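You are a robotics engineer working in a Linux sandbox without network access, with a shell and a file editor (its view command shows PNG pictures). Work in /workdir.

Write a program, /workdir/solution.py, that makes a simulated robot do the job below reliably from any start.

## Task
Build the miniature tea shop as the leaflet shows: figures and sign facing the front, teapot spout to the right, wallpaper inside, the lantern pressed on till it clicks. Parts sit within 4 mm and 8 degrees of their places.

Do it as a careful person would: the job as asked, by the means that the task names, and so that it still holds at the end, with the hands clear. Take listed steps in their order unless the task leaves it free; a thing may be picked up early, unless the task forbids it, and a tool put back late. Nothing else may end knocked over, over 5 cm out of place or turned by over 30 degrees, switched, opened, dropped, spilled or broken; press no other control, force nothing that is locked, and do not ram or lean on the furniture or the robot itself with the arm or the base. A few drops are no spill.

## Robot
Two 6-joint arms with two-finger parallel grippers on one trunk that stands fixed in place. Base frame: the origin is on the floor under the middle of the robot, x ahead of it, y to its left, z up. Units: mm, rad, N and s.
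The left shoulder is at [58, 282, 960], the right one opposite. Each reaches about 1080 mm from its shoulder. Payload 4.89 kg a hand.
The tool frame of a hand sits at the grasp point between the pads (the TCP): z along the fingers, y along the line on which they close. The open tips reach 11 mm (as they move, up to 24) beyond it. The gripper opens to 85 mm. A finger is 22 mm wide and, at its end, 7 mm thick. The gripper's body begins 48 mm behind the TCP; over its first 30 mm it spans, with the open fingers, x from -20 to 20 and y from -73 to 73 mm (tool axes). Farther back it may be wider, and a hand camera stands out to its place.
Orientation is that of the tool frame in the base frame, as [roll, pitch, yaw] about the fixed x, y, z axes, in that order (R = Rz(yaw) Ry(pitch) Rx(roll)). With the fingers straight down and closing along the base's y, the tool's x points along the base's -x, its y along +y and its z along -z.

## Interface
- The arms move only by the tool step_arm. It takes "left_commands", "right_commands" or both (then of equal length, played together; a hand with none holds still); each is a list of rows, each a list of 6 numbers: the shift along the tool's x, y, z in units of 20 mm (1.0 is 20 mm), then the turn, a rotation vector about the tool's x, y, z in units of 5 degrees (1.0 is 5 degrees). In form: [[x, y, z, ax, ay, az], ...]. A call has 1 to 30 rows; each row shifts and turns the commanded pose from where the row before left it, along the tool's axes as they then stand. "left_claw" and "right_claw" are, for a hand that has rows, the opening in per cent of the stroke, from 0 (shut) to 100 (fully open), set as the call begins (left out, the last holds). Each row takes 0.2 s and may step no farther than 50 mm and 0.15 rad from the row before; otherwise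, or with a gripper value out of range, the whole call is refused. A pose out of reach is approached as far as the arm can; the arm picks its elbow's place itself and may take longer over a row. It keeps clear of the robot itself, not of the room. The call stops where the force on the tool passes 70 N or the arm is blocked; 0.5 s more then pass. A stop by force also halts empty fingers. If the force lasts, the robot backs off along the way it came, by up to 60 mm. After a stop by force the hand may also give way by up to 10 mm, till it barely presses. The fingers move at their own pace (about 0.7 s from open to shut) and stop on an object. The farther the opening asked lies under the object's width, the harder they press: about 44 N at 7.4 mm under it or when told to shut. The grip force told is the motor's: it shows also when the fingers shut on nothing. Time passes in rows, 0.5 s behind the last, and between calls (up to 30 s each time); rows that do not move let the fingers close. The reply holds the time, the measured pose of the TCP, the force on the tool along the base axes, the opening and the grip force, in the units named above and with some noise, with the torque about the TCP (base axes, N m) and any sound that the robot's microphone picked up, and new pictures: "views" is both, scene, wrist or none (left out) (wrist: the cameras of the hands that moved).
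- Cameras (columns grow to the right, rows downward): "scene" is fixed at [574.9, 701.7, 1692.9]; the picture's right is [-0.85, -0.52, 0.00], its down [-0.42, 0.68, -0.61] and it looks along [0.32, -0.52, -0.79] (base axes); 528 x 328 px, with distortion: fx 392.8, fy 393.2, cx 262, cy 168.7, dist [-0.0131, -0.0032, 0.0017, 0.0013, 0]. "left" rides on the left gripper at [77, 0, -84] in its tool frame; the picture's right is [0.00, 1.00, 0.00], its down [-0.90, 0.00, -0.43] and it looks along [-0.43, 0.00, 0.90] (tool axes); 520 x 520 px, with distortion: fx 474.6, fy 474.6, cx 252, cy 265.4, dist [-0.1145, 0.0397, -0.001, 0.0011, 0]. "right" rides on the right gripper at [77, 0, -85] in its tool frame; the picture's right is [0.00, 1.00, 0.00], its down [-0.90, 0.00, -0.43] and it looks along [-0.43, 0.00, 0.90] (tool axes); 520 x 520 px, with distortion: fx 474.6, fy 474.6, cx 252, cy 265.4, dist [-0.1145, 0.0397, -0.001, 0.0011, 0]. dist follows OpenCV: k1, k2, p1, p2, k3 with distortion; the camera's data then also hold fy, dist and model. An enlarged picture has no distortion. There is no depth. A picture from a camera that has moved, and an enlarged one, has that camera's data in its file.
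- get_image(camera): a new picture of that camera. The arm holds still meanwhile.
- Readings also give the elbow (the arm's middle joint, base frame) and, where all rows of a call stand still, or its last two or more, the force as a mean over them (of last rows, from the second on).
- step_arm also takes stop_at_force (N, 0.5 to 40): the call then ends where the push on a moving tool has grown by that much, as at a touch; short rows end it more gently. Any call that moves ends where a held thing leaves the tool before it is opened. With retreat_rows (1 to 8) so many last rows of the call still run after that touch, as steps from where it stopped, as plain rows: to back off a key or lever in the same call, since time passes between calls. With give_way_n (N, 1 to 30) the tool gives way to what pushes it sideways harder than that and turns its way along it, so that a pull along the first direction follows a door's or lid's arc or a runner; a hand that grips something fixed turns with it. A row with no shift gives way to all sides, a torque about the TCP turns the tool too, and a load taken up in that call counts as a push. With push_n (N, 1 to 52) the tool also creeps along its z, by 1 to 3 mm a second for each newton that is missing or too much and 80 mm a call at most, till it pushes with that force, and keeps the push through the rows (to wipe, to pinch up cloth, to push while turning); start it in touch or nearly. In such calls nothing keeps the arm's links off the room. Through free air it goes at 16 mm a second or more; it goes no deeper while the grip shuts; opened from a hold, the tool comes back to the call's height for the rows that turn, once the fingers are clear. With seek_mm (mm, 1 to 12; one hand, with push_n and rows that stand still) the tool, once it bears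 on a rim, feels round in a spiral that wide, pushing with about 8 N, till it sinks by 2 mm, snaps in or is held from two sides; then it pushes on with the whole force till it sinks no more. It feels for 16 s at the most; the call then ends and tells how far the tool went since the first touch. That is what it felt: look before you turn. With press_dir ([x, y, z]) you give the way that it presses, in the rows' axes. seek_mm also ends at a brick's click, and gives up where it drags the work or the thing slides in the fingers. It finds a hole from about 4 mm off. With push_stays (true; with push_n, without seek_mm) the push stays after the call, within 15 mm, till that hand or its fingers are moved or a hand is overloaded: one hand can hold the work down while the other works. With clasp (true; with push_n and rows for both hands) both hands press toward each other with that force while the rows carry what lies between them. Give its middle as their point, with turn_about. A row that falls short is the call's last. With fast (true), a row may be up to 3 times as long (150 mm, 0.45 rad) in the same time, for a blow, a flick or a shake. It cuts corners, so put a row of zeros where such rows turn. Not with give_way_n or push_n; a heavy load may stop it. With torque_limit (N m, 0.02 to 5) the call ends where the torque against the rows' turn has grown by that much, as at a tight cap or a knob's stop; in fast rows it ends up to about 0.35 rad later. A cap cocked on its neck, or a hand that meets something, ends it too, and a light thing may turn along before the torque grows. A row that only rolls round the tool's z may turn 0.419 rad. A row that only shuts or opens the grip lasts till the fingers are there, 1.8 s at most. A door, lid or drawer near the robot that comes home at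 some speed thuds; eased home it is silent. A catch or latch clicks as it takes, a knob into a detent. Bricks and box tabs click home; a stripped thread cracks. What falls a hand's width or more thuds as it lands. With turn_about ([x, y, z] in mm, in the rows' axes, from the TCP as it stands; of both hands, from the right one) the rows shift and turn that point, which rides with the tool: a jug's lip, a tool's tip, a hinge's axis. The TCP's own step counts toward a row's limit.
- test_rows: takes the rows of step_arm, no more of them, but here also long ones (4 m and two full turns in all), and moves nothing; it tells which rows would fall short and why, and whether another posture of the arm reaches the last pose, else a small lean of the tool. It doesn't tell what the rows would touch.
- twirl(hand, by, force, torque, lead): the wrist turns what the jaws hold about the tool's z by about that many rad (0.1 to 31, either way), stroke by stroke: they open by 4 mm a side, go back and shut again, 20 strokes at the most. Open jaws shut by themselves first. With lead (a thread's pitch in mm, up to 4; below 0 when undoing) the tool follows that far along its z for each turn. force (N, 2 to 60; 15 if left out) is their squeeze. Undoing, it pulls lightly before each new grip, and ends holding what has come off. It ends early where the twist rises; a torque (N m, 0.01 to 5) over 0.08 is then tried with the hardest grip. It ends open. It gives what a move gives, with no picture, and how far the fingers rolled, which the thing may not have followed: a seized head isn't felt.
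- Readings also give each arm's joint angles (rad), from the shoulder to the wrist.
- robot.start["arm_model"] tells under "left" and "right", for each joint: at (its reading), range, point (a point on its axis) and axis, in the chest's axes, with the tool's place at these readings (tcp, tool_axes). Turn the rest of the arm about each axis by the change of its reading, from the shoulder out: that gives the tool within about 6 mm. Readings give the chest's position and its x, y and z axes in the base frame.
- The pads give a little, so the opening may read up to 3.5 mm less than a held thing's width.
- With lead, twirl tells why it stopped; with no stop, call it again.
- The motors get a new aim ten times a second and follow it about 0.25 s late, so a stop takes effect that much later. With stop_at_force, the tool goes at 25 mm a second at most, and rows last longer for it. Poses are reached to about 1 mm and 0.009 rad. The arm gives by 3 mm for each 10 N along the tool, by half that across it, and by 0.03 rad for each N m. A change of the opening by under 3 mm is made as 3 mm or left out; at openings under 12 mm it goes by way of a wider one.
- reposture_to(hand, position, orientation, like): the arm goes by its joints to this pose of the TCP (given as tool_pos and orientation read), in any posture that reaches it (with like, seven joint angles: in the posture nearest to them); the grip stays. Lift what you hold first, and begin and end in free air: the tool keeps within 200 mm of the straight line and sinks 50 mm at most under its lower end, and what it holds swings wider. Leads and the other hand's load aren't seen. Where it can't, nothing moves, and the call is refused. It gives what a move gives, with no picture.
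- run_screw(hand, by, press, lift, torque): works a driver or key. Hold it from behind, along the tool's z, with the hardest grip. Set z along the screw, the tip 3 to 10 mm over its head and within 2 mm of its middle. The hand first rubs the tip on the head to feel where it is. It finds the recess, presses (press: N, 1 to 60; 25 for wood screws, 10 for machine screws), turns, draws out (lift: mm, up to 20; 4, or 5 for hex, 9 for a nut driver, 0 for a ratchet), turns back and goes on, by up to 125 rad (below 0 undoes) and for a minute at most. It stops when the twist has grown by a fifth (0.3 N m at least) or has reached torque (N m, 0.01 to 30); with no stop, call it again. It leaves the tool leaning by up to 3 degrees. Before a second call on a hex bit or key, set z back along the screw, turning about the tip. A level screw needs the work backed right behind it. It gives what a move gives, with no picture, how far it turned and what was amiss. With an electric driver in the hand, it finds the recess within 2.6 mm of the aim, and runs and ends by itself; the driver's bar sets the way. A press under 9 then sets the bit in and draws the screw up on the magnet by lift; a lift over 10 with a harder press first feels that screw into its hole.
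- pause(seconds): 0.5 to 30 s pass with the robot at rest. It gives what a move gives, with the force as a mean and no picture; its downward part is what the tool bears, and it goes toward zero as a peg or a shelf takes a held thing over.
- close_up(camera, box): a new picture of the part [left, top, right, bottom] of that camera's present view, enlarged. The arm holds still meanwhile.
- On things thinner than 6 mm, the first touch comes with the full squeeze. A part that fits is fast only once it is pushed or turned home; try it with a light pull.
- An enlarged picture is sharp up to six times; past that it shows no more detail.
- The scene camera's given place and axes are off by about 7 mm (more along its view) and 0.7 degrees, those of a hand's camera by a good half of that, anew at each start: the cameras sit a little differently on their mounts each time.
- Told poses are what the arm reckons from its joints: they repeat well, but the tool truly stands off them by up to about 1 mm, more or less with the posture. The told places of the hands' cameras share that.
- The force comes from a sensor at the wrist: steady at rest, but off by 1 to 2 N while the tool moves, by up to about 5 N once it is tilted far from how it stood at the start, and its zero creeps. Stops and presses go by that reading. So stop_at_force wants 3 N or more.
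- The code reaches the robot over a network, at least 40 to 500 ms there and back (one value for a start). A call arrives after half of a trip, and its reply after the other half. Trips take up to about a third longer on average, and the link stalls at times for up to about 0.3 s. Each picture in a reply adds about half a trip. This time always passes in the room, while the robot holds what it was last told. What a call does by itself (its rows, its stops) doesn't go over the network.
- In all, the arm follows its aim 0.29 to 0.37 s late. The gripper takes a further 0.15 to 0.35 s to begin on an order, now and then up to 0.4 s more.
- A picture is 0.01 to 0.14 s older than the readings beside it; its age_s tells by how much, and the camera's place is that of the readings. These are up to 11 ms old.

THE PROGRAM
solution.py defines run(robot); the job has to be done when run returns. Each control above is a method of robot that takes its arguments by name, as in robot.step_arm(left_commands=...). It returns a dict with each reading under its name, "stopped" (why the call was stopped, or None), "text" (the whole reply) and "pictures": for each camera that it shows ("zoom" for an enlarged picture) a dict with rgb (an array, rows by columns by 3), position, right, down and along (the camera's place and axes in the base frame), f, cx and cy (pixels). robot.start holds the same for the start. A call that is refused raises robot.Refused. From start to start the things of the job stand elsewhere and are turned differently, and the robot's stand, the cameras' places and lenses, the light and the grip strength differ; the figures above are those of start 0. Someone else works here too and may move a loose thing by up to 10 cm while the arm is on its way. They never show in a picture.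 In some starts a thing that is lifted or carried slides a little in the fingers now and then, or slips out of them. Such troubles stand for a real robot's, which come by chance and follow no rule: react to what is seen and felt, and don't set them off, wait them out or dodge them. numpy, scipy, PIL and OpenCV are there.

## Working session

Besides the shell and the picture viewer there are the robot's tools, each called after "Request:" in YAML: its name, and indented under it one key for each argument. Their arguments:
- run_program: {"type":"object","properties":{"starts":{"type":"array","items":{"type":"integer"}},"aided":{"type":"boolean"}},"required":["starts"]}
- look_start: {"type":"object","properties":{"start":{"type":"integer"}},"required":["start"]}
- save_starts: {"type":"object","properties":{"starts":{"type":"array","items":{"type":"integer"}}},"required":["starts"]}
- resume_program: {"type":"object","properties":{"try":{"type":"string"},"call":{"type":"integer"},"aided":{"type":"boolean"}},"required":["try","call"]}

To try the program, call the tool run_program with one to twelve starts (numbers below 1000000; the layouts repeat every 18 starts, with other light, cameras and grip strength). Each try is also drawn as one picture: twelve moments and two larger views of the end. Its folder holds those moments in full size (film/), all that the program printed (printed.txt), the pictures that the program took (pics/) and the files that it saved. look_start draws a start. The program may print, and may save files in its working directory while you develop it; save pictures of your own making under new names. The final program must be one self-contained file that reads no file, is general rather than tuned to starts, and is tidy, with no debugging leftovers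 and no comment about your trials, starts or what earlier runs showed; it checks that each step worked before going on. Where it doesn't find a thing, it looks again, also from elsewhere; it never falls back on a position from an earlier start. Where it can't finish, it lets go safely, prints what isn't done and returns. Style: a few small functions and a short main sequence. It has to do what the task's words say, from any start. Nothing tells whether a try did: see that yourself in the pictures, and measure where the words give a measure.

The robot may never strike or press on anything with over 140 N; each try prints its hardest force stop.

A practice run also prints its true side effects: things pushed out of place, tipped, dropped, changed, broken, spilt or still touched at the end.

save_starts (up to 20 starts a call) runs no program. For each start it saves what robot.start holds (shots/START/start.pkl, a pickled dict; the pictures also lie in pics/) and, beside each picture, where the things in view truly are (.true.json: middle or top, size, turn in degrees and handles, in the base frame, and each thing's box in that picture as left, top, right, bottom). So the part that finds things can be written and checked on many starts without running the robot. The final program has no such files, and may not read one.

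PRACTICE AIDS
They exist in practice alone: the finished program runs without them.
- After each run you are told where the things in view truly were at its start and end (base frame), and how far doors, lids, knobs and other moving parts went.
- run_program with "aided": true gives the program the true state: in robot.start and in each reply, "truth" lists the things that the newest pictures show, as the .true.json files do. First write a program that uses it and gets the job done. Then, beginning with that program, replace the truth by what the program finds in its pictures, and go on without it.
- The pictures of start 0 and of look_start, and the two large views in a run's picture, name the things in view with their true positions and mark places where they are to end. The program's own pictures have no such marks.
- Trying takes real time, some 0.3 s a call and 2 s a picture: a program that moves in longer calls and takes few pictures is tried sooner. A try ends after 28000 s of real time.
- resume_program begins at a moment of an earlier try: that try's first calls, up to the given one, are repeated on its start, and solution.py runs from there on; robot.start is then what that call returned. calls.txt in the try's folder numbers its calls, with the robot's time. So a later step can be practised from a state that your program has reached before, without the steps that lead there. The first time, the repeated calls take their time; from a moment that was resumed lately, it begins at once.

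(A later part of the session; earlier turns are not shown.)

```bash
cd /workdir && cat src/00_head.py src/20_vision.py src/25_search.py
```

```text
"""Builds the miniature tea shop in the leaflet's order.

Every thing is a small model of coloured convex pieces, fitted to the edges in the hand cameras' pictures.
A planner picks the hand and the grip for each part from the arms' reach and the room around the fingers.
Units are mm and degrees; a place is a 4 x 4 matrix; a thing's front is its -y side.
"""
from contextlib import suppress
from dataclasses import dataclass, replace
from functools import lru_cache
from itertools import permutations, product

import cv2
import numpy as np
from scipy.ndimage import gaussian_filter1d
from scipy.optimize import least_squares
from scipy.spatial import ConvexHull
from scipy.spatial.transform import Rotation

TABLE = 740.0


class Trouble(Exception):
    """A step did not work."""


class Blocked(Trouble):
    """An arm stopped short without touching anything, as it does when the other arm is in its way."""


# ---------------------------------------------------------------- geometry

def place(x=0.0, y=0.0, z=0.0, yaw=0.0, pitch=0.0, roll=0.0):
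    (ca, cb, cc), (sa, sb, sc) = (f(np.radians([yaw, pitch, roll])) for f in (np.cos, np.sin))
    return np.array([[ca * cb, ca * sb * sc - sa * cc, ca * sb * cc + sa * sc, x],
                     [sa * cb, sa * sb * sc + ca * cc, sa * sb * cc - ca * sc, y],
                     [-sb, cb * sc, cb * cc, z], [0, 0, 0, 1]])


def twist(six):
    """The place given by a shift and a rotation vector."""
    matrix = np.eye(4)
    matrix[:3, :3] = Rotation.from_rotvec(six[3:], degrees=True).as_matrix()
    matrix[:3, 3] = six[:3]
    return matrix


def untwist(matrix):
    return np.r_[matrix[:3, 3], Rotation.from_matrix(matrix[:3, :3]).as_rotvec(degrees=True)]


def inv(matrix):
    return np.linalg.inv(matrix)


def apply(matrix, points):
    return np.asarray(points) @ matrix[:3, :3].T + matrix[:3, 3]


def raised(matrix, height):
    return place(z=height) @ matrix


def backed(tool, height):
    """A tool's place drawn back as steeply as it can go along its pads."""
    return place(*height * ((0, 0, 1) - tool[2, 1] * tool[:3, 1])) @ tool


def yaw_of(matrix):
    return np.degrees(np.arctan2(matrix[1, 0], matrix[0, 0]))


def upright(matrix, z):
    return place(*matrix[:2, 3], z, yaw_of(matrix))


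def lean_of(matrix):
    return np.degrees(np.arccos(np.clip(matrix[2, 2], -1, 1)))


def wrap(angle, period=360):
    return (angle + period / 2) % period - period / 2


# ---------------------------------------------------------------- vision

SIDE = 580  # of a straightened picture, px
AREA, CELL = ((560, 1180), (-700, 760)), 3.0  # the part of the table that is searched, and the search grid
CONVINCING, TRACED, PLAUSIBLE = 0.25, 0.21, 0.14  # the least merit to find a thing, a fallen one, to confirm it


def tone(rgb):
    """Two hues and the brightness, as logarithms, so that light and colour cast only add to them."""
    logs = np.log(np.asarray(rgb, np.float32) + 8)
    return logs @ np.float32([[1, 0, 0.13], [-1, -1, 0.13], [0, 1, 0.13]])


TONES = {name: tone(rgb) for name, rgb in COLOURS.items()}


def tip_reach(opening):
    """How far the finger tips stand beyond the TCP."""
    return np.sqrt(57 ** 2 - (opening / 2 - 5) ** 2) - 32.5


def finger_pieces(opening):
    half, tip = opening / 2, tip_reach(opening)
    pieces = []
    for side in (-1, 1):
        pieces += block('black', (-11, 11), (side * half, side * (half + 7.5)), (tip - 60, tip))
        pieces += block('black', (-8, 8), (side * half, side * (half + 14)), (tip - 60, tip - 5))
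        pieces += block('black', (-15, 15), (side * half, side * (half + 33)), (tip - 60, tip - 40))
    return pieces


class Eye:
    """What is learnt about a hand's camera: how it sits on its mount, and its colour cast."""

    def __init__(self):
        self.mount, self.cast = np.eye(4), np.zeros(3, np.float32)


class View:
    """A hand camera's picture without its distortion, with the places of the camera and the fingers."""

    def __init__(self, picture, eye, tool, opening):
        self.f = picture['f']
        lens = np.array([[self.f, 0, picture['cx']], [0, picture['fy'], picture['cy']], [0, 0, 1]])
        ideal = np.array([[self.f, 0, SIDE / 2], [0, self.f, SIDE / 2], [0, 0, 1]])
        u, v = cv2.initUndistortRectifyMap(lens, np.array(picture['dist'], float), None, ideal, (SIDE, SIDE),
                                           cv2.CV_32FC1)
        height, width = picture['rgb'].shape[:2]
        self.rgb = cv2.remap(picture['rgb'].astype(np.float32), u, v, cv2.INTER_LINEAR)
        self.shown = (u > 1) & (v > 1) & (u < width - 2) & (v < height - 2)
        self.raw_tones = tone(cv2.GaussianBlur(self.rgb, (0, 0), 0.8))
        self.told = np.eye(4)
        self.told[:3] = np.c_[picture['right'], picture['down'], picture['along'], picture['position']]
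        self.eye, self.tool, self.fingers = eye, tool, finger_pieces(opening)

    @property
    def camera(self):
        return self.told @ self.eye.mount

    def project(self, points, camera=None):
        camera = self.camera if camera is None else camera
        local = (np.asarray(points) - camera[:3, 3]) @ camera[:3, :3]
        return local[..., :2] / np.maximum(local[..., 2:], 1e-3) * self.f + SIDE / 2, local[..., 2]

    def pixels(self, points):
        """The rows and the columns at which points show."""
        u, v = np.moveaxis(self.project(points)[0].clip(0, SIDE - 1).astype(int), -1, 0)
        return v, u


def in_front(points, camera):
    """The corners of a box or a patch, cut off where it reaches round behind the camera."""
    depth = (points - camera[:3, 3]) @ camera[:3, 2] - 40
    ahead = depth > 0
    a, b = points[ahead, None], points[None, ~ahead]
    part = depth[ahead, None] / (depth[ahead, None] - depth[None, ~ahead])
    return np.vstack([points[ahead], (a + part[..., None] * (b - a)).reshape(-1, 3)])


def outlines(view, pieces, at, layer=0):
    """For each piece in view: its rank in painting, its outline in the picture and in space, and its tone."""
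    camera = view.camera
    eye, result, rank, top = camera[:3, 3], [], 0, np.inf
    for piece in pieces:
        points = apply(at, piece.points)
        if piece.normal is None:
            distances, foot = np.linalg.norm(points - eye, axis=1), piece.points[:, 2].min()
            own = -(distances.max() if len(points) == 8 else distances.mean())  # boxes bear other pieces
            from_below = (eye - at[:3, 3]) @ at[:3, 2] < foot
            rank = min(own, rank - 0.01) if from_below else max(own, rank) if foot > top - 2 else own
            top = piece.points[:, 2].max()
        elif at[:3, :3] @ piece.normal @ (eye - points[0]) <= 0:
            continue
        pixels, depth = view.project(points, camera)
        if len(points) <= 8 and depth.min() < 40 < depth.max():
            points = in_front(points, camera)
            pixels, depth = view.project(points, camera)
        if depth.min() > 10 and (pixels.max(0) > 0).all() and (pixels.min(0) < SIDE).all():
            hull = cv2.convexHull(pixels.astype(np.float32), returnPoints=False)[:, 0]
            shade = TONES[piece.colour] + np.float32([0, 0, piece.light])
            result.append(((layer, rank), pixels[hull], points[hull], depth[hull], shade))
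    return result


def scenery(view, things, behind=False):
    """Outlines of the fingers and of the things; behind tells that the fingers hide nothing that is sought."""
    result = outlines(view, view.fingers, view.tool, -1 if behind else 1)
    for thing in things:
        result += outlines(view, thing.pieces, thing.at)
    return result


def sights_of(views, things, behind=False):
    return [(view, scenery(view, things, behind)) for view in views]


def paint(shapes):
    """A picture that holds the number of the foremost shape, or -1 for the table; and the tones by number."""
    labels = np.full((SIDE, SIDE), -1, np.int32)
    for i in sorted(range(len(shapes)), key=lambda i: shapes[i][0]):
        cv2.fillConvexPoly(labels, np.round(np.clip(shapes[i][1], -2e4, 2e4) * 16).astype(np.int32), i, shift=4)
    return labels, np.array([shape[4] for shape in shapes] + [TONES['table']])


def edge_marks(view, own, others):
    """Points on the visible edges of the own shapes, the edges' normals and the steps in tone across them."""
    labels, tones = paint(own + others)
    labels[~view.shown] = -2
    ends = [np.vstack([np.roll(np.c_[s[1], s[2], s[3], np.full(len(s[3]), i)], shift, 0) for i, s in enumerate(own)])
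            for shift in (0, -1)]
    along = ends[1][:, :2] - ends[0][:, :2]
    length = np.linalg.norm(along, axis=1) + 1e-9
    run = np.cumsum(length)
    spots = np.arange(1, run[-1], max(2.5, run[-1] / 2500))
    edge = np.searchsorted(run, spots)
    a, b, part = ends[0][edge], ends[1][edge], ((run[edge] - spots) / length[edge])[:, None]
    pixels = a[:, :2] * part + b[:, :2] * (1 - part)
    near = part / a[:, 5:6] / (part / a[:, 5:6] + (1 - part) / b[:, 5:6])
    points = a[:, 2:5] * near + b[:, 2:5] * (1 - near)
    normals = along[edge, ::-1] * (1, -1) / length[edge, None]
    inner, outer = (labels[tuple(np.clip(np.round(pixels + k * normals), 0, SIDE - 1).astype(int).T[::-1])]
                    for k in (-1.2, 2))
    steps = tones[inner] - tones[outer]
    keep = ((inner == a[:, 6]) & (outer > -2) & (np.linalg.norm(steps, axis=1) > 0.05)
            & (np.abs(pixels - SIDE / 2) < SIDE / 2 - 3).all(1))
    return points[keep], pixels[keep], normals[keep], steps[keep]


def edge_offsets(view, pixels, normals, steps, reach):
    """How far along each normal the picture has an edge of the expected kind; nan where it has none."""
    offsets = np.arange(-reach - 3, reach + 4)
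    lines = pixels[:, None] + offsets[:, None] * normals[:, None]
    across = (normals[:, ::-1] * (1, -1))[:, None]
    rgb = sum(cv2.remap(view.rgb, (lines + k * across).astype(np.float32), None, cv2.INTER_LINEAR)
              for k in (-1, 0, 1)) / 3
    slope = np.linalg.norm(gaussian_filter1d(rgb, 0.9, axis=1, order=1, mode='nearest'), axis=2)
    tones = tone(rgb)
    seen = tones[:, 1:-5] - tones[:, 5:-1]
    size = np.linalg.norm(steps, axis=1)[:, None]
    agreement = np.einsum('nkc,nc->nk', seen, steps) / size
    likeness = agreement / (np.linalg.norm(seen, axis=2) + 1e-6)
    before, here, after = slope[:, 2:-4], slope[:, 3:-3], slope[:, 4:-2]
    good = (here >= before) & (here > after) & (here > 1.2) & (likeness > 0.5) & (agreement > 0.2 * size)
    merit = good * np.minimum(agreement / size, 1) * likeness * np.exp(-0.7 * (offsets[3:-3] / reach) ** 2)
    best = (np.arange(len(pixels)), merit.argmax(1))
    fine = 0.5 * (before - after)[best] / np.minimum((before - 2 * here + after)[best], -1e-6)
    return np.where(merit[best] > 0, offsets[3:-3][best[1]] + fine, np.nan)


def match_edges(view, pieces, at, others, reach):
    """Model points, normals and the picture's edge points that belong to them; and how many were sought."""
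    own = outlines(view, [piece for piece in pieces if not piece.vague], at)
    marks = edge_marks(view, own, others) if own else [[]]
    if not len(marks[0]):
        return np.zeros((0, 3)), np.zeros((0, 2)), np.zeros((0, 2)), 0
    points, pixels, normals, steps = marks
    offsets = edge_offsets(view, pixels, normals, steps, reach)
    hit = ~np.isnan(offsets)
    return apply(inv(at), points[hit]), normals[hit], (pixels + offsets[:, None] * normals)[hit], len(hit)


def misses(view, matches, at, camera=None):
    points, normals, found, _ = matches
    return ((view.project(apply(at, points), camera)[0] - found) * normals).sum(1)


def fit(sights, pieces, at, freedom, pivot=None):
    """Moves a model onto the edges in the sights, pairs of a view and the other outlines in it.

    freedom tells how far it is likely to be off along and about the axes of pivot.
    Returns the place, the share of the model's edges that were found, and their number.
    """
    pivot, freedom = at if pivot is None else pivot, np.asarray(freedom, float)
    rest, change = inv(pivot) @ at, np.zeros(6)
    for reach in (11, 6, 3, 2):
        matches = [match_edges(view, pieces, pivot @ twist(change) @ rest, others, reach) for view, others in sights]

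        def errors(six):
            moved = pivot @ twist(six) @ rest
            return np.concatenate([misses(view, m, moved) for (view, _), m in zip(sights, matches)])

        error = errors(change)
        slopes = np.array([(errors(change + 0.01 * unit) - error) / 0.01 for unit in np.eye(6)]).T * freedom
        scaled, start = np.zeros(6), change / np.maximum(freedom, 1e-9)
        for width in np.array([1, 0.6, 0.4, 0.3, 0.25, 0.25]) * reach:
            weights = 0.25 / (width ** 2 + (error + slopes @ scaled) ** 2) ** 2 * width ** 2
            scaled = -np.linalg.solve(slopes.T * weights @ slopes + np.eye(6), slopes.T * weights @ error + start)
        change = change + scaled * freedom
    found = int((np.abs(errors(change)) < 1.2).sum())
    return pivot @ twist(change) @ rest, found / max(sum(m[3] for m in matches), 1), found


def colour_share(sights, pieces, at):
    """The share of a model's visible pixels that have about the expected colour."""
    agreement = [np.zeros(1)]
    for view, others in sights:
        own = outlines(view, pieces, at)
        labels, tones = paint(own + others)
        mine = (labels >= 0) & (labels < len(own)) & view.shown
        expected = tones[labels[mine]]
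        play = 0.12 + 0.4 * np.linalg.norm(expected - TONES['table'], axis=1)
        agreement.append(np.exp(-((view.raw_tones[mine] - view.eye.cast - expected) ** 2).sum(1) / play ** 2))
    return np.concatenate(agreement).mean()


@dataclass
class Fit:
    """Where a model fits, how well (0 to 1), and on how many edge points."""
    at: np.ndarray
    merit: float
    count: int


def fit_upright(sights, thing, at, play=10.0):
    """Fits a thing that may have been shifted and turned, but neither raised nor tilted."""
    turn = 0 if SYMMETRY[thing.kind] == 0 else 1.5 * play
    at, share, count = fit(sights, thing.pieces, at, (play, play, 0, 0, 0, turn), upright(at, at[2, 3]))
    colours = 0.5 if thing.fallen else colour_share(sights, thing.pieces, at)  # they differ with the light on a face
    return Fit(at, share * colours * min(count / 25, 1), count)


def table_map(sights, colours, height):
    """The table from above at this height: positive where the colours show, negative where the table does."""
    grid = np.array([[CELL, 0, AREA[0][0]], [0, CELL, AREA[1][0]], [0, 0, TABLE + height], [0, 0, 1]])
    size = tuple(int((high - low) / CELL) for low, high in AREA)
    total = 0
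    for view, others in sights:
        tones = view.raw_tones - view.eye.cast
        width = np.clip(0.6 * np.linalg.norm(TONES[colours[0]] - TONES['table']), 0.1, 0.3)
        likeness = [np.exp(-((tones - TONES[name]) ** 2).sum(2) / width ** 2) for name in ('table', *colours)]
        clear = cv2.erode((view.shown & (paint(others)[0] < 0)).astype(np.float32), np.ones((15, 15)))
        lens = np.array([[view.f, 0, SIDE / 2], [0, view.f, SIDE / 2], [0, 0, 1]])
        total += cv2.warpPerspective(np.dstack([(np.max(likeness[1:], 0) - likeness[0]) * clear, clear]),
                                     lens @ inv(view.camera)[:3] @ grid, size,
                                     flags=cv2.INTER_LINEAR | cv2.WARP_INVERSE_MAP)
    return total[..., 0] / np.maximum(total[..., 1], 1)


def candidates(sights, kind, count):
    """The likeliest places of a kind of thing, by the colour and the outline of its top."""
    colours, height, *half = TOPS[kind]
    evidence = table_map(sights, colours, height)
    rim = 6 + half[0] / 15
    span = int((np.hypot(half[0], half[-1]) + rim) / CELL) + 2
    x, y = np.meshgrid(*[np.arange(-span, span + 1) * CELL] * 2)
    yaws, scores = np.arange(0, 180, 250 / half[0]) if len(half) == 2 else [0], []
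    for yaw in yaws:
        c, s = np.cos(np.radians(yaw)), np.sin(np.radians(yaw))
        outside = (np.maximum(abs(c * x + s * y) - half[0], abs(c * y - s * x) - half[1]) if len(half) == 2
                   else np.hypot(x, y) - half[0])
        inner, outer = outside < 0, (outside >= 0) & (outside < rim)
        scores.append(cv2.filter2D(evidence, -1, inner / inner.sum() - 0.7 * outer / outer.sum(),
                                   borderType=cv2.BORDER_CONSTANT))
    best, which, places = np.max(scores, 0), np.argmax(scores, 0), []
    for _ in range(count):
        row, column = np.unravel_index(best.argmax(), best.shape)
        places.append(place(AREA[0][0] + column * CELL, AREA[1][0] + row * CELL, TABLE - FOOT.get(kind, 0),
                            yaws[which[row, column]]))
        cv2.circle(best, (int(column), int(row)), int(max(half[-1] / 2, 25) / CELL), -9, -1)
    return places


def best_of(fits):
    return max(fits, key=lambda found: found.merit * found.count)


def fit_any_way_round(sights, thing, *places):
    """The best fit at these places, over the ways in which the thing may be turned."""
    oblong = len(TOPS[thing.kind]) == 4
    turns = [0] if SYMMETRY[thing.kind] < 360 else range(0, 360, 180 if oblong else 30)
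    back = 60 if thing.kind == 'full rack' else 0  # a full rack is spotted by its long wall
    return best_of(fit_upright(sights, thing, at @ place(yaw=turn) @ place(shift, -back))
                   for at, turn, shift in product(places, turns, (0, -12, 12) if oblong else (0,)))


def detect(views, sought, known):
    """Seeks things on the table among the known ones, and gives each that it finds its place."""
    sights, fits, kinds = sights_of(views, known), [], [thing.kind for thing in sought]
    for kind in sorted(set(kinds)):
        for at in candidates(sights, kind, 2 + kinds.count(kind)):
            fits.append((kind, fit_any_way_round(sights, Thing(kind), at)))
    for kind, found in sorted(fits, key=lambda entry: -entry[1].merit):
        taken = any(np.linalg.norm((thing.at - found.at)[:2, 3]) < 20 for thing in known + sought if thing.known)
        waiting = [thing for thing in sought if thing.kind == kind and not thing.known]
        if found.merit > CONVINCING and waiting and not taken:
            waiting[0].at = found.at


def spot_floor(views):
    """The floor's place in the one view that shows it best, since the views may still disagree; or None."""
    found = best_of(fit_any_way_round([sight], Thing('floor'), *candidates([sight], 'floor', 2))
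                    for sight in sights_of(views, []))
    return found.at if found.merit > CONVINCING else None


def learn_cast(eye, views):
    """The table fills most of these views, and its colour is known."""
    eye.cast = np.median(np.vstack([view.raw_tones[view.shown][::7] for view in views]), 0) - TONES['table']


def learn_mount(eye, views, floor, offsets=(0,)):
    """Finds how the camera sits from views of the chequered floor, which may show off by the offsets.

    Returns the floor's place.
    """
    pieces, matched = MODELS['floor'], []
    starts = [floor @ place(x, y) for x, y in product(offsets, repeat=2)]
    for view in views:
        sights = sights_of([view], [])
        at, share, _ = max((fit(sights, pieces, start, (8, 8, 5, 1, 1, 2)) for start in starts), key=lambda f: f[2])
        if share > 0.6:
            matched.append((view, match_edges(view, pieces, at, sights[0][1], 2)))
    if len(matched) < 3:
        raise Trouble('the floor does not show well enough to check the camera')

    def errors(values):
        at = floor @ place(*values[6:9], values[9])
        return np.concatenate([misses(view, m, at, view.told @ twist(values[:6])) for view, m in matched]
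                              + [values[:9] / (1, 1, 1, 0.2, 0.2, 0.2, 99, 99, 0.05)])

    values = least_squares(errors, least_squares(errors, np.zeros(10)).x, loss='soft_l1', f_scale=0.4).x
    eye.mount = twist(values[:6])
    return floor @ place(*values[6:8], 0, values[9])
```

```bash
cd /workdir && sed -n 1,380p src/50_shop.py
```

```text
# ---------------------------------------------------------------- the job

@dataclass
class Step:
    """A part and its seat on the floor or the awning.

    engage is how far it slides on; rise, how high it comes in; berth, how far in front of the seat it comes down.
    """
    kind: str
    seat: np.ndarray
    engage: float = 9.0
    rise: float = HOVER
    berth: float = 0.0
    on: str = 'floor'


FURNISHINGS = [
    Step('urn', place(80, 54)), Step('cat', place(0, 52)), Step('dresser', place(-78, 55)),
    Step('counter', place(0, 6)), Step('cake', place(38, 6, 31)), Step('teapot', place(-38, 6, 31)),
    Step('stool', place(-108, -60)), Step('table', place(-62, -60)), Step('stool', place(-16, -60)),
    Step('frog', place(-108, -60, 18)), Step('rabbit', place(-16, -60, 18)),
    Step('plant pot', place(52, -64)), Step('lamp post', place(112, -64)),
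    Step('bush', place(52, -64, 31)), Step('lantern', place(112, -64, 67))]
WALLS = [Step('long wall', place(0, 82, -14), 14, 100), Step('short wall', place(-126, 42, -14, 90), 14, 100, 20),
         Step('short wall', place(126, 42, -14, -90), 14, 100, 20)]
AWNING, SIGN = Step('awning', place(0, 42, 112), 10, 40), Step('sign', place(0, 0, -2), 12, 40, on='awning')
STEPS = FURNISHINGS + WALLS + [AWNING, SIGN]
SURVEY = {'right': ((860, -390, 540, 155, -25), (860, -130, 540, 175, -25), (950, -200, 480, 10, 12)),
          'left': ((860, 450, 540, -150, -25), (860, 170, 540, -170, -25), (960, 380, 520, 0, 20))}
TRIES = 6
DROPS = (0, 5, 10, 15)  # how far a thing may have slid down between the pads
ROLLING = ('cat', 'frog', 'rabbit', 'teapot')  # what has a front and may roll between the pads


@dataclass
class Load:
    """A thing in a hand: its place in the tool's frame, and where a free fit to the hand's picture puts it."""
    thing: Thing
    held: np.ndarray
    seen: np.ndarray


class Workshop:
    def __init__(self, robot):
        self.right, self.left = self.arms = Arm(robot, 'right'), Arm(robot, 'left')
        self.floor, self.rack = Thing('floor'), Thing('rack')
        self.things = ([self.floor, self.rack] + [Thing(step.kind) for step in FURNISHINGS + [AWNING]]
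                       + [Thing(kind, place(x, y, -RACK_SLOT), self.rack) for kind, x, y in RACKED])
        self.fitted, self.table = [], None

    def others(self, *but):
        return [thing for thing in self.things if thing.known and thing not in but]

    def loose(self, *kinds):
        """The parts that are not yet in the shop, of these kinds or of all."""
        return [thing for thing in self.things[2:] if thing not in self.fitted and (thing.kind in kinds or not kinds)]

    def support(self, step):
        return next(thing for thing in self.things if thing.kind == step.on)

    # ---- moving about

    def travel(self, arm, goal, load=None, opening=None):
        """Goes up, across everything on the table, and down."""
        points, carried = hand_points(round(arm.opening if opening is None else opening)), load and load.thing
        if load:
            points = np.vstack([points, apply(load.held, cage(carried.kind))])
        level = max(arm.aim[2, 3], goal[2, 3])
        ends = [raised(pose, level - pose[2, 3]) for pose in (arm.aim, goal)]
        dip = Terrain(self.others(carried), wary=True).depths(arm.path(ends, 8), points, arm)[-1].max()
        up, over = (raised(pose, max(0, dip + (25 if load else 15))) for pose in ends)
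        end = over if load else goal
        stopped = arm.follow(arm.path([arm.aim, up, up, over, over, end], 35), opening=opening)
        if not stopped and arm.distance(end) < 100 and arm.distance(goal) > 5:
            stopped = arm.go(goal, step=10, stop_at_force=7)
        if stopped:
            raise Trouble(f'the {arm.name} hand was stopped on its way ({stopped})')
        if arm.distance(goal) > 10:
            raise Blocked(f'the {arm.name} hand did not get through')

    def park(self, arm):
        pose = hand_pose(480, 540 * arm.side, 1080, 0, 0)
        if arm.distance(pose) > 20:
            self.travel(arm, pose)

    def partner(self, arm):
        return self.left if arm is self.right else self.right

    def nearest_arm(self, point):
        return min(self.arms, key=lambda arm: np.linalg.norm(arm.base - point[:2]))

    # ---- looking

    def sights(self, views, thing):
        return sights_of(views, self.others(thing))

    def views_of(self, arm, target, distance, yaws, count, tilt=0, aside=False):
        """Up to count pictures of a point, with the hand near the first of the yaws that the arm can manage.

        With aside the other hand stays over the point, and this one has to keep its tilt.
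        """
        if not aside:
            self.park(self.partner(arm))
        terrain = Terrain(self.others())
        tilts = sorted(TILTS + (50, 58), key=lambda other: abs(other - tilt))[:3 if aside else None]
        poses = [viewpoint(arm, target, distance, near([yaw * arm.side], 20), tilts, terrain) for yaw in yaws]
        views = []
        for pose in sorted([pose for pose in poses if pose is not None][:count], key=lambda p: arm.coordinates(p)[3]):
            with suppress(Blocked):
                self.travel(arm, pose, opening=STROKE)
                views.append(arm.look())
        if aside:
            self.park(arm)
        return views

    def overview(self, arm):
        self.park(self.partner(arm))
        views = []
        for x, y, distance, yaw, tilt in SURVEY[arm.name]:
            self.travel(arm, hand_pose(x, y, TABLE, yaw, tilt) @ place(*-(CAMERA + distance * SIGHT)), opening=STROKE)
            views.append(arm.look())
        learn_cast(arm.eye, views[:2])
        return views

    def seek(self, things, views):
        """Finds those of the things whose places are not known, from closer by if the views do not show them."""
        for spot in [None] * 2 + [(x, y, TABLE) for y in (-380, -130, 120, 400) for x in (730, 950)]:
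            missing = [thing for thing in things if not thing.known and not thing.base]
            if spot and missing:
                views = self.views_of(self.nearest_arm(spot), spot, 380, (0, -150, -60, 60), 2)
            full = Thing('full rack')
            if self.rack in missing and len(self.loose(*SUNK)) == len(RACKED):
                missing[missing.index(self.rack)] = full
            detect(views, missing, self.others())
            self.rack.local = full.local if full.known else self.rack.local
        missing = [thing.kind for thing in things if not thing.known]
        if missing:
            raise Trouble(f'not found: {", ".join(missing)}')

    def survey(self):
        """Finds the floor, checks both cameras on it, and then finds all else."""
        views = self.overview(self.right) + self.overview(self.left)
        self.floor.local = spot_floor(views)
        self.seek([self.floor], views)
        for arm in (self.left, self.right):
            far = self.views_of(arm, self.floor.at[:3, 3], 330, (20, -70, -165, 90, -115), 3)
            self.floor.at = learn_mount(arm.eye, far, self.floor.at, (-15, -5, 5, 15))
            close = self.views_of(arm, self.floor.at[:3, 3], 190, (0, -90, -170, 80, -45, -130), 4)
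            self.floor.at = learn_mount(arm.eye, far + close, self.floor.at)
            views += far
        self.seek(self.things, views)
        for thing in self.loose(*SUNK):
            thing.at = fit_any_way_round(self.sights(views, thing), thing, thing.at).at
        self.table = outline_of(*map(footprint, self.things))
        for arm in self.arms:
            arm.swing = max(arm.swing, (self.table[:, 1] * arm.side).max() + 225)

    def take_stock(self):
        """Looks the table over and finds whatever is no longer where it was."""
        views = self.overview(self.right) + self.overview(self.left)
        if self.floor.known:  # its chequer fits in more than one place
            places = [self.floor.at] + candidates(sights_of(views, []), 'floor', 3)
            found = fit_any_way_round(self.sights(views, self.floor), self.floor, *places)
            self.floor.local = found.at if found.merit > PLAUSIBLE else None
        for thing in [self.rack] + self.loose():
            if thing.fallen:
                thing.lose(thing.at)
            elif thing.known and thing.base is self.rack:  # a knock leaves it leaning in its slot
                leans = [thing.at] + [upright(thing.at, thing.at[2, 3]) @ place(roll=roll) for roll in (-6, 0, 6)]
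                thing.at = best_of(fit_upright(self.sights(views, thing), thing, at, 0.1) for at in leans).at
            elif thing.known and not thing.base and not self.refit(thing, views):
                thing.lose()
        self.seek([self.floor, self.rack], views)
        for thing in self.loose():
            if thing.clue is not None:
                self.hunt(thing)
        detect(views, [thing for thing in self.loose() if not thing.known], self.others())
        for thing in self.loose():
            if not thing.known:
                thing.lose(fit_fallen(views, thing.kind, self.others(), self.area).at)
                self.hunt(thing)
        self.seek(self.things, views)

    @property
    def area(self):
        return np.c_[self.table.min(0) - 40, self.table.max(0) + 40]

    def homes(self, kind):
        """The places in the shop and in the rack that are made for a kind of thing."""
        seats = [(self.support(step), step.seat) for step in STEPS if step.kind == kind]
        seats += [(self.rack, place(x, y, -RACK_SLOT)) for racked, x, y in RACKED if racked == kind]
        return [base.at @ seat for base, seat in seats if base.known]

    def hunt(self, thing):
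        """Looks round its clue for a thing that may have fallen over, first widely and then from close by."""
        at, views = thing.clue, []
        thing.lose()
        for distance, scope, top, least in ((360, 160, 70, PLAUSIBLE), (viewing_distance(thing.kind), 60, 170, TRACED)):
            spot = apply(at, middle_of(thing.kind)).clip(*np.vstack([self.area, (TABLE, TABLE + top)]).T)
            views += self.views_of(self.nearest_arm(spot), spot, distance, (0, -120, 120, -180, -60, 60), 4)
            area = np.add.outer(spot[:2], (-scope, scope)).clip(self.area[:, :1], self.area[:, 1:])
            found = views and fit_fallen(views, thing.kind, self.others(), area, at, *self.homes(thing.kind))
            if not found or found.merit < least:
                return
            at = found.at
        thing.at = at
        self.lodge(thing)

    def lodge(self, thing):
        """Notes whether a thing that was found stands on the table, in the rack or at the level of its seat."""
        at, thin = thing.at, thing.kind in SUNK
        levels = [(self.support(step), step.seat[2, 3], 3 if thin else 8) for step in STEPS if step.kind == thing.kind]
        for base, level, lean in levels + [(self.rack, -RACK_SLOT, 25)] * thin + [(None, TABLE, 8)]:
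            if base and not (base.known and distance_to(footprint(base), at[:2, 3]) < 0):
                continue
            local = inv(base.at) @ at if base else at
            if lean_of(local) < lean and abs(local[2, 3] - level) < 3:
                askew = base is self.rack and lean_of(local) > 2
                thing.local, thing.base = local if askew else upright(local, level), base

    def refit(self, thing, views):
        """Corrects a thing's place by the views. Tells whether it is there."""
        found = fit_upright(self.sights(views, thing), thing, thing.at, 4)
        if found.merit > PLAUSIBLE:
            thing.at = found.at
        return found.merit > PLAUSIBLE

    def study(self, thing):
        """Looks at a thing from several sides to tell just where it is and which way it faces."""
        middle, distance = apply(thing.at, corners_of(thing.kind).mean(0)), viewing_distance(thing.kind)
        tilt = 20 if thing.kind == 'dresser' else 0  # its shelves do not show from above
        views = self.views_of(self.nearest_arm(middle), middle, distance, (0, -120, 120, -180, -60, 60), 3, tilt)
        if thing.base and views:
            self.refit(thing.base, views)
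            views = self.anchored(views, thing.base, thing.base.at, self.others(thing.base))
        sights = self.sights(views, thing)
        found = views and fit_any_way_round(sights, thing, thing.at)
        if not found or found.merit < PLAUSIBLE:
            thing.lose(thing.at if thing.base else None)
            raise Trouble(f'the {thing.kind} is not where it should be')
        thing.at = fit(sights, thing.pieces, found.at, (2, 2, 3, 0.7, 2, 2))[0] if thing.base else found.at
        for part in self.loose():
            if part.base is thing:
                self.refit(part, views)

    def orient(self, thing):
        """Stands a part up if it has fallen, and makes sure which way it faces where that matters."""
        for _ in range(6):
            if thing.fallen:
                rescue = self.rescue_plan(thing)
                if rescue:
                    self.carry(thing, *rescue)
                else:
                    self.shove(thing)
        if thing.fallen:
            raise Trouble(f'the {thing.kind} does not stay upright')
        if SYMMETRY[thing.kind] and thing.base is not self.rack:
            self.study(thing)

    def locate(self, view, support, others):
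        """The place at which the floor, the rack or the awning shows in a view, or None."""
        at, share, _ = fit(sights_of([view], others), support.pieces, support.at, (3, 3, 1, 0.15, 0.15, 1))
        return at if share > 0.45 else None

    def anchored(self, views, support, at, others):
        """Those views that show the support, with their cameras shifted so that it shows at the given place."""
        result = []
        for view in views:
            shown = self.locate(view, support, others)
            if shown is not None:
                view.told = at @ inv(shown) @ view.told
                result.append(view)
        return result

    # ---- taking and putting

    def seize(self, thing, plan):
        """Closes the fingers on a thing where it stands."""
        arm, planned = plan.arm, thing.at
        self.park(self.partner(arm))
        self.travel(arm, plan.away(planned @ plan.grip, HOVER), opening=plan.width + 12)
        there = self.refit(thing, [arm.look()]) or thing.fallen  # which may lie hidden from here
        if not there or np.linalg.norm((thing.at - planned)[:2, 3]) > 6:
            raise Trouble(f'the {thing.kind} is not where it was')
        pose = thing.at @ plan.grip
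        arm.go(plan.away(pose, 35))
        if arm.go(pose, step=5, stop_at_force=6):
            raise Trouble(f'something is in the way to the {thing.kind}')
        arm.settle(pose)
        arm.grip(0)
        if not holds(plan):
            self.let_go(plan)
            raise Trouble(f'the fingers did not close on the {thing.kind}')

    def in_hand(self, views, tool, thing, held, drops=DROPS):
        """Fits a thing that may have slid between the pads. Returns its place in the tool's frame."""
        sights = sights_of(views, self.others(thing), behind=True)
        pieces, pivot = posed(thing.kind, tool @ held), upright(tool, tool[2, 3])
        freedom, fits = (3, 0.4, 3, 0.15, 3, 4 if thing.kind in ROLLING else 0.25), []
        for drop, way in product(drops, {(0, 0, -1), tuple(tool[:3, 2].round(1))}):
            at, share, _ = fit(sights, pieces, place(*np.multiply(drop, way)) @ tool @ held, freedom, pivot)
            fits.append((share * colour_share(sights, pieces, at) - 0.08 * (drop > 0), at))
        return inv(tool) @ max(fits, key=lambda entry: entry[0])[1]

    def take(self, thing, plan):
        """Lifts a seized thing, and notes how it sits in the fingers."""
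        arm, view = plan.arm, plan.arm.look()
        squared = twist(untwist(inv(arm.tool) @ thing.at @ plan.grip) * (1, 0, 1, 0, 1, 0)) @ inv(plan.grip)
        sights = sights_of([view], self.others(thing), behind=True)
        freedom = np.array([1.5, 1.5, 0, 0, 0, 4 * (SYMMETRY[thing.kind] > 0)]) * (not thing.fallen)
        held = inv(arm.tool) @ fit(sights, thing.pieces, arm.tool @ squared, freedom)[0]
        load = Load(thing, held, self.in_hand([view], arm.tool, thing, held, (0,)))
        if arm.lift(16, step=4) or arm.lift(HOVER - 16, step=15) or not holds(plan):
            raise Trouble(f'the {thing.kind} slipped out of the fingers')
        return load

    def inspect(self, arm, load, support, from_aside):
        """Checks on the load, which may have slid, and on what it is to stand on. Returns the latter's place."""
        view, thing = arm.look(), load.thing
        carried = Thing(thing.kind, arm.tool @ load.held)
        around = self.others(support, thing) + [carried]
        at = self.locate(view, support, around)
        if at is None and support is self.rack:  # the load may hide its few edges
            at = support.at
        if at is None:
            raise Trouble(f'the {support.kind} is not where it was')
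        support.at = upright(at, support.at[2, 3])
        if thing.kind not in SUNK or arm.opening > 12:  # else the hand's own camera sees it only edge-on
            seen = self.in_hand([view], arm.tool, thing, load.seen)
            if not sits(thing.kind, seen, load.seen, 1.8, 3):
                load.held, load.seen = seen @ inv(load.seen) @ load.held, seen
        if from_aside or thing.kind in SUNK:
            other, middle = self.partner(arm), apply(carried.at, corners_of(thing.kind).mean(0) / 2)
            yaws = sorted((-45, -10, -80), key=lambda yaw: -abs(wrap(yaw * other.side - yaw_of(arm.tool), 180)))
            views = self.anchored(self.views_of(other, middle, 400, yaws, 2, 35, aside=True), support, at, around)
            load.held = self.in_hand(views, arm.tool, thing, load.held) if views else load.held
        return at

    def lower(self, arm, load, goal, engage):
        """Slides the load onto its seat, feeling for it if need be. Tells whether it got there."""
        pose = goal @ inv(load.held)
        if not arm.go(raised(pose, engage + 3), step=10, stop_at_force=7):
            arm.settle(raised(pose, engage + 3), apply(load.held, foot_of(load.thing.kind)))
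            arm.go(raised(pose, -12), step=1.5, stop_at_force=6)
        if engage and arm.tool[2, 3] - pose[2, 3] > 3:
            arm.press(10, seek_mm=4)
        return arm.tool[2, 3] - pose[2, 3] < (4.5 if engage else 20)

    def let_go(self, plan):
        arm = plan.arm
        arm.grip(plan.width + 8)
        arm.go(plan.away(arm.aim, 20), step=7)
        arm.go(plan.away(arm.aim, HOVER - 20))

    def deliver(self, load, plan, goal, support=None, engage=0.0, berth=0.0):
        """Brings the load to the goal, which lies on the table or on a support."""
        arm, seat = plan.arm, support and inv(support.at) @ goal
        hover = support.at @ place(y=-berth) @ seat if support else goal
        self.travel(arm, raised(hover @ inv(load.held), engage + 24), load)
        for again in range(5):
            if support:
                goal = self.inspect(arm, load, support, again) @ seat
            arrived = holds(plan) and self.lower(arm, load, goal, engage)
            if not holds(plan):
                raise Trouble(f'the {load.thing.kind} slipped out of the fingers')
            if arrived:
                return
            arm.lift((goal @ inv(load.held) - arm.aim)[2, 3] + engage + 25, step=4)
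        raise Trouble(f'the {load.thing.kind} does not go into its place')

    def put_back(self, load, plan):
        """Returns a load to where it was taken from; failing that, sets it down under the hand."""
        thing, arm = load.thing, plan.arm
        try:
            self.deliver(load, plan, thing.at, thing.base, RACK_SLOT if thing.base else 0)
        except Trouble:
            if still_holds(plan):
                arm.lift(-3 * HOVER, step=5, stop_at_force=5)
            thing.lose(arm.tool @ load.held)
        self.let_go(plan)
```

```bash
cd /workdir && sed -n 381,700p src/50_shop.py
```

```text
    def trace(self, thing, arm):
        """Finds out just how a thing lies that the arm has left."""
        self.travel(arm, raised(arm.aim, 100))
        thing.lose(thing.at)
        self.hunt(thing)
        if not thing.known:
            raise Trouble(f'the {thing.kind} is not where it was put')

    def confirm(self, thing, arm):
        """Makes sure that a thing stands where it was put: at a glance if it is round, else from several sides."""
        meant = thing.local
        if lean_of(meant) > 45 or thing.base is self.rack:
            return self.trace(thing, arm)
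        if SYMMETRY[thing.kind] or not (self.refit(thing, [arm.look()]) and sits(thing.kind, thing.local, meant)):
            thing.local = meant
            self.study(thing)
        if thing.base:
            if not sits(thing.kind, thing.local, meant):
                thing.lose(thing.at)
                raise Trouble(f'the {thing.kind} does not sit right')
            thing.local = meant

    def carry(self, thing, plan, step=None):
        """Moves a thing by a plan, to a spot on the table or into a step's seat."""
        support, load = step and self.support(step), None
        seat = inv(support.at) @ plan.goal if step else plan.goal
        try:
            self.seize(thing, plan)
        except Trouble:
            if thing.base:
                thing.lose(thing.at)
            raise
        try:
            load = self.take(thing, plan)
            self.deliver(load, plan, plan.goal, *((support, step.engage, step.berth) if step else ()))
        except Trouble:
            if still_holds(plan) and load:
                self.put_back(load, plan)
            else:
                thing.lose(plan.arm.tool @ inv(plan.grip))
                self.let_go(plan)
            raise
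        self.let_go(plan)
        thing.local, thing.base = seat, support
        self.confirm(thing, plan.arm)

    # ---- making room and getting within reach

    def free_places(self, thing, keep_off):
        """Places on the table with room for the thing and the fingers, each with a cost."""
        taken, places = [footprint(other) for other in self.others(thing)] + list(keep_off), []
        yaws = [yaw_of(thing.at), *range(0, SYMMETRY[thing.kind], 45)]
        shapes = [footprint(Thing(thing.kind, place(yaw=yaw))) for yaw in yaws]
        widened = [[outline_of(shape, margin=margin) for margin in (10, 16, 24, 32)] for shape in shapes]
        radius, low, high = np.linalg.norm(widened[0][-1], axis=1).max(), self.table.min(0), self.table.max(0)
        for spot in np.float32(list(product(np.arange(low[0], high[0], 15), np.arange(low[1], high[1], 15)))):
            gaps = [distance_to(other, spot) for other in taken]
            if distance_to(self.table, spot) > -12 or min(gaps) < 25:
                continue
            around = [other for other, gap in zip(taken, gaps) if gap < radius]
            for yaw, shape, wider in zip(yaws, shapes, widened):
                room = sum(not any(overlap(outline + spot, other) for other in around) for outline in wider)
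                if room and max(distance_to(self.table, spot + corner / 2) for corner in shape[::len(shape) // 4]) < 5:
                    cost = np.linalg.norm(spot - thing.at[:2, 3]) / 300 + 0.1 * (yaw != yaws[0]) - 0.4 * room
                    places.append((cost, place(*spot, TABLE, yaw)))
        return places

    def relay_plan(self, thing, step=None, keep_off=()):
        """A plan that puts a thing on a free spot; with a step, one from where it can be taken to its seat."""
        before, after = Terrain(self.others()), Terrain(self.others(thing))
        seat, arms = step and self.support(step).at @ step.seat, [self.nearest_arm(thing.at[:2, 3])]
        if step:
            arms.append(min(self.arms, key=lambda arm: reach_cost(arm, thing.kind, seat)))

        def handiness(entry):
            return entry[0] + max(0, max(np.linalg.norm(arm.base - entry[1][:2, 3]) for arm in arms) - 860) / 40

        for _, goal in sorted(self.free_places(thing, keep_off), key=handiness)[:400:3]:
            plan = best_plan(self.arms, thing, goal, before, after)
            onward = plan and step and best_plan(self.arms, Thing(thing.kind, plan.goal), seat, after, after, step.rise)
            if plan and (not step or onward and onward.cost < ROUGH):
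                return plan
        raise Trouble(f'there is no way to move the {thing.kind}')

    def rests(self, thing, terrain):
        """Groups of places where a fallen thing could be put down, the upright first; and if they are in the rack."""
        kind, taken = thing.kind, [footprint(other) for other in self.others(thing)]

        def unhandiness(spot):
            room = min(90, 70 - distance_to(self.table, spot), *(distance_to(other, spot) for other in taken))
            arm = self.nearest_arm(self.rack.at[:2, 3] if kind in SLOTS else spot)
            return (max(0, np.linalg.norm(arm.base - spot) - 760) / 50 + np.linalg.norm(spot - thing.middle[:2]) / 400
                    - room / 25)

        grid = np.array(list(product(*(np.arange(*ends, 25) for ends in AREA))))
        spots = sorted((spot for spot in grid if distance_to(self.table, spot) < -15), key=unhandiness)[:12]
        attitudes = [(place(), range(0, 360, 30))] + list(product(LYING, ([90], [270], [0], [180])))
        for racked, (attitude, yaws) in product((True, False), attitudes):
            if racked and kind in SLOTS and abs(attitude[2, 1]) < 0.5:
                stands = [self.rack.at @ place(x, y, 0, yaw) for x, y in SLOTS[kind] for yaw in yaws if yaw in ALONG]
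            elif not racked and (kind not in SLOTS or lean_of(attitude)):
                stands = [place(*spot, TABLE, yaw) for spot in spots for yaw in yaws]
            else:
                continue
            goals = np.reshape(stands, (-1, 4, 4)) @ resting(kind, attitude)
            yield raised(goals[terrain.depths(goals, cage(kind))[2] < 1], -RACK_SLOT * racked), racked

    def rescue_plan(self, thing):
        """The first of the fewest moves that stand a fallen thing up: a plan, and a step if it goes into the rack."""
        def cheapest(goals, racked):
            step = Step(thing.kind, None, RACK_SLOT, on='rack') if racked else None
            plans = [(turning_plan(options, goals, terrain), cost, first) for options, cost, first in starts]
            return min(((place(8) @ plan.goal, cost + plan.cost - 2 * racked, first or (plan, step))
                        for plan, cost, first in plans if plan), key=lambda route: route[1], default=None)

        terrain, routes = Terrain(self.others(thing)), [(thing.at, 0, None)]
        stand, *rests = self.rests(thing, terrain)
        while any(routes):
            starts = [(pickups(self.arms, Thing(thing.kind, at), terrain), *way) for at, *way in filter(None, routes)]
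            done = cheapest(*stand)
            if done:
                return done[2]
            routes = [cheapest(*rest) for rest in rests]
            rests = [rest for rest, route in zip(rests, routes) if not route]
        return None

    def shove(self, thing):
        """Pushes a thing with the shut finger tips to where it can be picked up."""
        arm, start, shift = shoving_plan(self.arms, thing, self.others(thing))
        self.park(self.partner(arm))
        self.travel(arm, raised(start, 30), opening=0)
        if not arm.go(start, step=5, stop_at_force=5):
            arm.go(shift @ start, step=5, stop_at_force=5)
            thing.at = shift @ thing.at
        self.trace(thing, arm)

    def slide(self, slab, handle, goal):
        """Clears the way, then draws the floor or the rack over the table by something fixed in it."""
        if footprint_shift(slab, goal) < 8:
            return
        lane = swept(slab, goal, 10)
        for thing in self.loose():
            if not thing.base and overlap(footprint(thing), lane):
                self.orient(thing)
                self.carry(thing, self.relay_plan(thing, keep_off=[lane]))
        plan = best_plan(self.arms, handle, goal @ inv(slab.at) @ handle.at, Terrain(self.others()), Terrain([]))
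        if not plan:
            raise Trouble(f'there is no grip to draw the {slab.kind} by')
        self.seize(handle, plan)
        arm, start = plan.arm, plan.arm.tool
        arm.follow([at @ inv(slab.at) @ arm.aim for at in stages(slab.at, goal, 30)[1:]], stop_at_force=25)
        slab.at = upright(arm.tool @ inv(start) @ slab.at, slab.at[2, 3])
        self.let_go(plan)
        self.study(slab)
        if footprint_shift(slab, goal) > 15:
            raise Trouble(f'the {slab.kind} did not come along')

    def wall_cost(self, rack, floor):
        """How hard it is to bring the remaining walls from the rack to the floor, with those at these places."""
        return sum(3 * reach_cost(self.left, step.kind, rack @ place(x, y, -RACK_SLOT), floor @ step.seat)
                   for step, (_, x, y) in list(zip(WALLS, RACKED))[3 - len(self.loose('long wall', 'short wall')):])

    def floor_goal(self):
        """The place for the floor that has all seats within reach, with the least to be cleared away."""
        loose = [(footprint(thing), 4 if thing.kind == 'awning' else 1) for thing in self.loose() if not thing.base]
        drawn = place(-110) @ self.rack.at
        rack, rack_lane = footprint(self.rack), swept(self.rack, drawn, 5)
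        gap = min(6, min(distance_to(a, corner) for a, b in permutations([rack, footprint(self.floor)])
                         for corner in b) - 1)
        best = (np.inf, self.floor.at)
        for x, y, turn in product(range(0, -221, -10), range(-120, 121, 15), (0, -14, 14, -28, 28)):
            moved, stays = Thing('floor', place(x, y) @ self.floor.at @ place(yaw=turn)), x == y == turn == 0
            shape, lane = footprint(moved), swept(self.floor, moved.at, 10)
            if not stays and (overlap(swept(self.floor, moved.at, gap), rack)
                              or lane[:, 0].min() < self.table[:, 0].min() - 10):
                continue
            cost = 3 * overlap(shape, rack_lane) + (not stays) * (
                1 + np.hypot(x, y) / 300 + abs(turn) / 30 + sum(n for other, n in loose if overlap(other, lane)))
            for step in FURNISHINGS:
                beyond = np.linalg.norm(self.right.base - (moved.at @ step.seat)[:2, 3]) - 890
                cost += min(1.5, (max(beyond, 0) / 130) ** 2)
            if cost < best[0]:
                cost += self.wall_cost(drawn, moved.at) + 3 * reach_cost(self.left, 'awning', moved.at @ AWNING.seat)
            if cost < best[0]:
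                best = (cost, moved.at)
        return best[1]

    def rack_goal(self):
        """The place for the rack that has the walls within reach."""
        best = (np.inf, self.rack.at)
        for x, y in product(range(0, -171, -10), range(-30, 91, 15)):
            goal, stays = place(x, y) @ self.rack.at, x == y == 0
            if not stays and overlap(swept(self.rack, goal, 5), footprint(self.floor)):
                continue
            blocked = any(overlap(swept(self.rack, goal, 10), footprint(thing)) for thing in self.loose('awning'))
            cost = (not stays) * (1 + np.hypot(x, y) / 300 + 3 * blocked)
            cost += self.wall_cost(goal, self.floor.at)
            if cost < best[0]:
                best = (cost, goal)
        return best[1]

    # ---- the steps

    def fetch_floor(self):
        self.slide(self.floor, self.floor, self.floor_goal())

    def move_rack(self, goal=None):
        self.slide(self.rack, self.loose('sign')[0], self.rack_goal() if goal is None else goal)

    def direct_plan(self, thing, step):
        after = Terrain(self.others(thing))
        plan = best_plan(self.arms, thing, self.support(step).at @ step.seat,
                         after if lean_of(thing.at) > 2 else Terrain(self.others()), after, step.rise)
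        return plan if plan and plan.cost < ROUGH else None

    def install(self, step):
        thing, support = self.loose(step.kind)[0], self.support(step)
        self.orient(thing)
        if not (thing.base is support and sits(thing.kind, thing.local, step.seat)):
            if thing.base is self.rack and not self.direct_plan(thing, step):
                self.move_rack()
            elif not self.direct_plan(thing, step):
                self.carry(thing, self.relay_plan(thing, step))
            plan = self.direct_plan(thing, step)
            if not plan:
                raise Trouble(f'there is no grip that brings the {thing.kind} to its seat')
            for arm in self.arms:
                arm.heard.clear()
            self.carry(thing, plan, step)
        self.fitted.append(thing)

    def press_lantern(self):
        """Presses on the lantern's cap with the shut finger tips, harder and harder, till it clicks."""
        cap = apply(next(thing for thing in self.fitted if thing.kind == 'lantern').at, (0, 0, 28))
        poses = np.array([hand_pose(*cap, yaw, tilt) @ place(-9 * np.sign(tilt), 0, -tip_reach(0))
                          for tilt in TILTS for yaw in range(0, 360, 20)])
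        costs = [Terrain(self.others()).costs(arm, raised(poses, 4), (0,)) + np.arange(len(poses)) / 30
                 for arm in self.arms]
        side, index = np.unravel_index(np.argmin(costs), np.shape(costs))
        arm, pose = self.arms[side], poses[index]
        self.park(self.partner(arm))
        self.travel(arm, raised(pose, 30), opening=0)
        arm.go(raised(pose, -3), step=3, stop_at_force=5)
        for force in (15, 25, 35, 45, 52):
            if not self.clicked:
                arm.press(force)
        arm.lift(HOVER, step=10)
        if not self.clicked:
            raise Trouble('the lantern did not click')

    @property
    def clicked(self):
        return any(word in sound for arm in self.arms for sound in arm.heard for word in ('snap', 'click'))

    def withdraw(self):
        """Takes the hands up from the work and aside; one may have to wait for the other."""
        for arm in self.arms:
            if arm.tool[2, 3] < TABLE + 200:
                arm.lift(HOVER, step=15)
        for arm in self.arms * 2:
            with suppress(Trouble):
                self.park(arm)

    def attempt(self, action, *arguments):
        """Does one part of the job; after a mishap it looks the table over and begins that part again."""
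        for tries_left in reversed(range(TRIES)):
            try:
                if tries_left < TRIES - 1 and self.table is not None:
                    self.take_stock()
                return action(*arguments)
            except Trouble as trouble:
                print(f'Mishap: {trouble}.')
                self.withdraw()
                if not tries_left:
                    raise


def holds(plan):
    return plan.width - 4.5 < plan.arm.opening < plan.width + 3


def still_holds(plan):
    plan.arm.send([STILL])
    return holds(plan)


def sits(kind, at, meant, shift=3.0, angle=5.0):
    """Whether a thing's foot is within the shift, and its turn and lean are within the angle, of what is meant."""
    off, foot = inv(meant) @ at, foot_of(kind)
    turn = wrap(yaw_of(off), SYMMETRY[kind]) if SYMMETRY[kind] else 0
    off = off @ place(yaw=turn - yaw_of(off))
    return np.linalg.norm(apply(off, foot) - foot, axis=1).max() < shift and max(abs(turn), lean_of(off)) < angle


def build(shop):
    shop.attempt(shop.survey)
    shop.attempt(shop.fetch_floor)
    for step in FURNISHINGS:
        shop.attempt(shop.install, step)
    shop.attempt(shop.press_lantern)
    shop.attempt(shop.take_stock)
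    rack_home = shop.rack.at
    shop.attempt(shop.move_rack)
    for step in WALLS:
        shop.attempt(shop.install, step)
    shop.attempt(shop.move_rack, rack_home)
    shop.attempt(shop.install, AWNING)
    shop.attempt(shop.install, SIGN)


def run(robot):
    shop = Workshop(robot)
    try:
        build(shop)
    except Trouble as trouble:
        print(f'Stopped: {trouble}. Not fitted: {", ".join(thing.kind for thing in shop.loose())}.')
    shop.withdraw()
```

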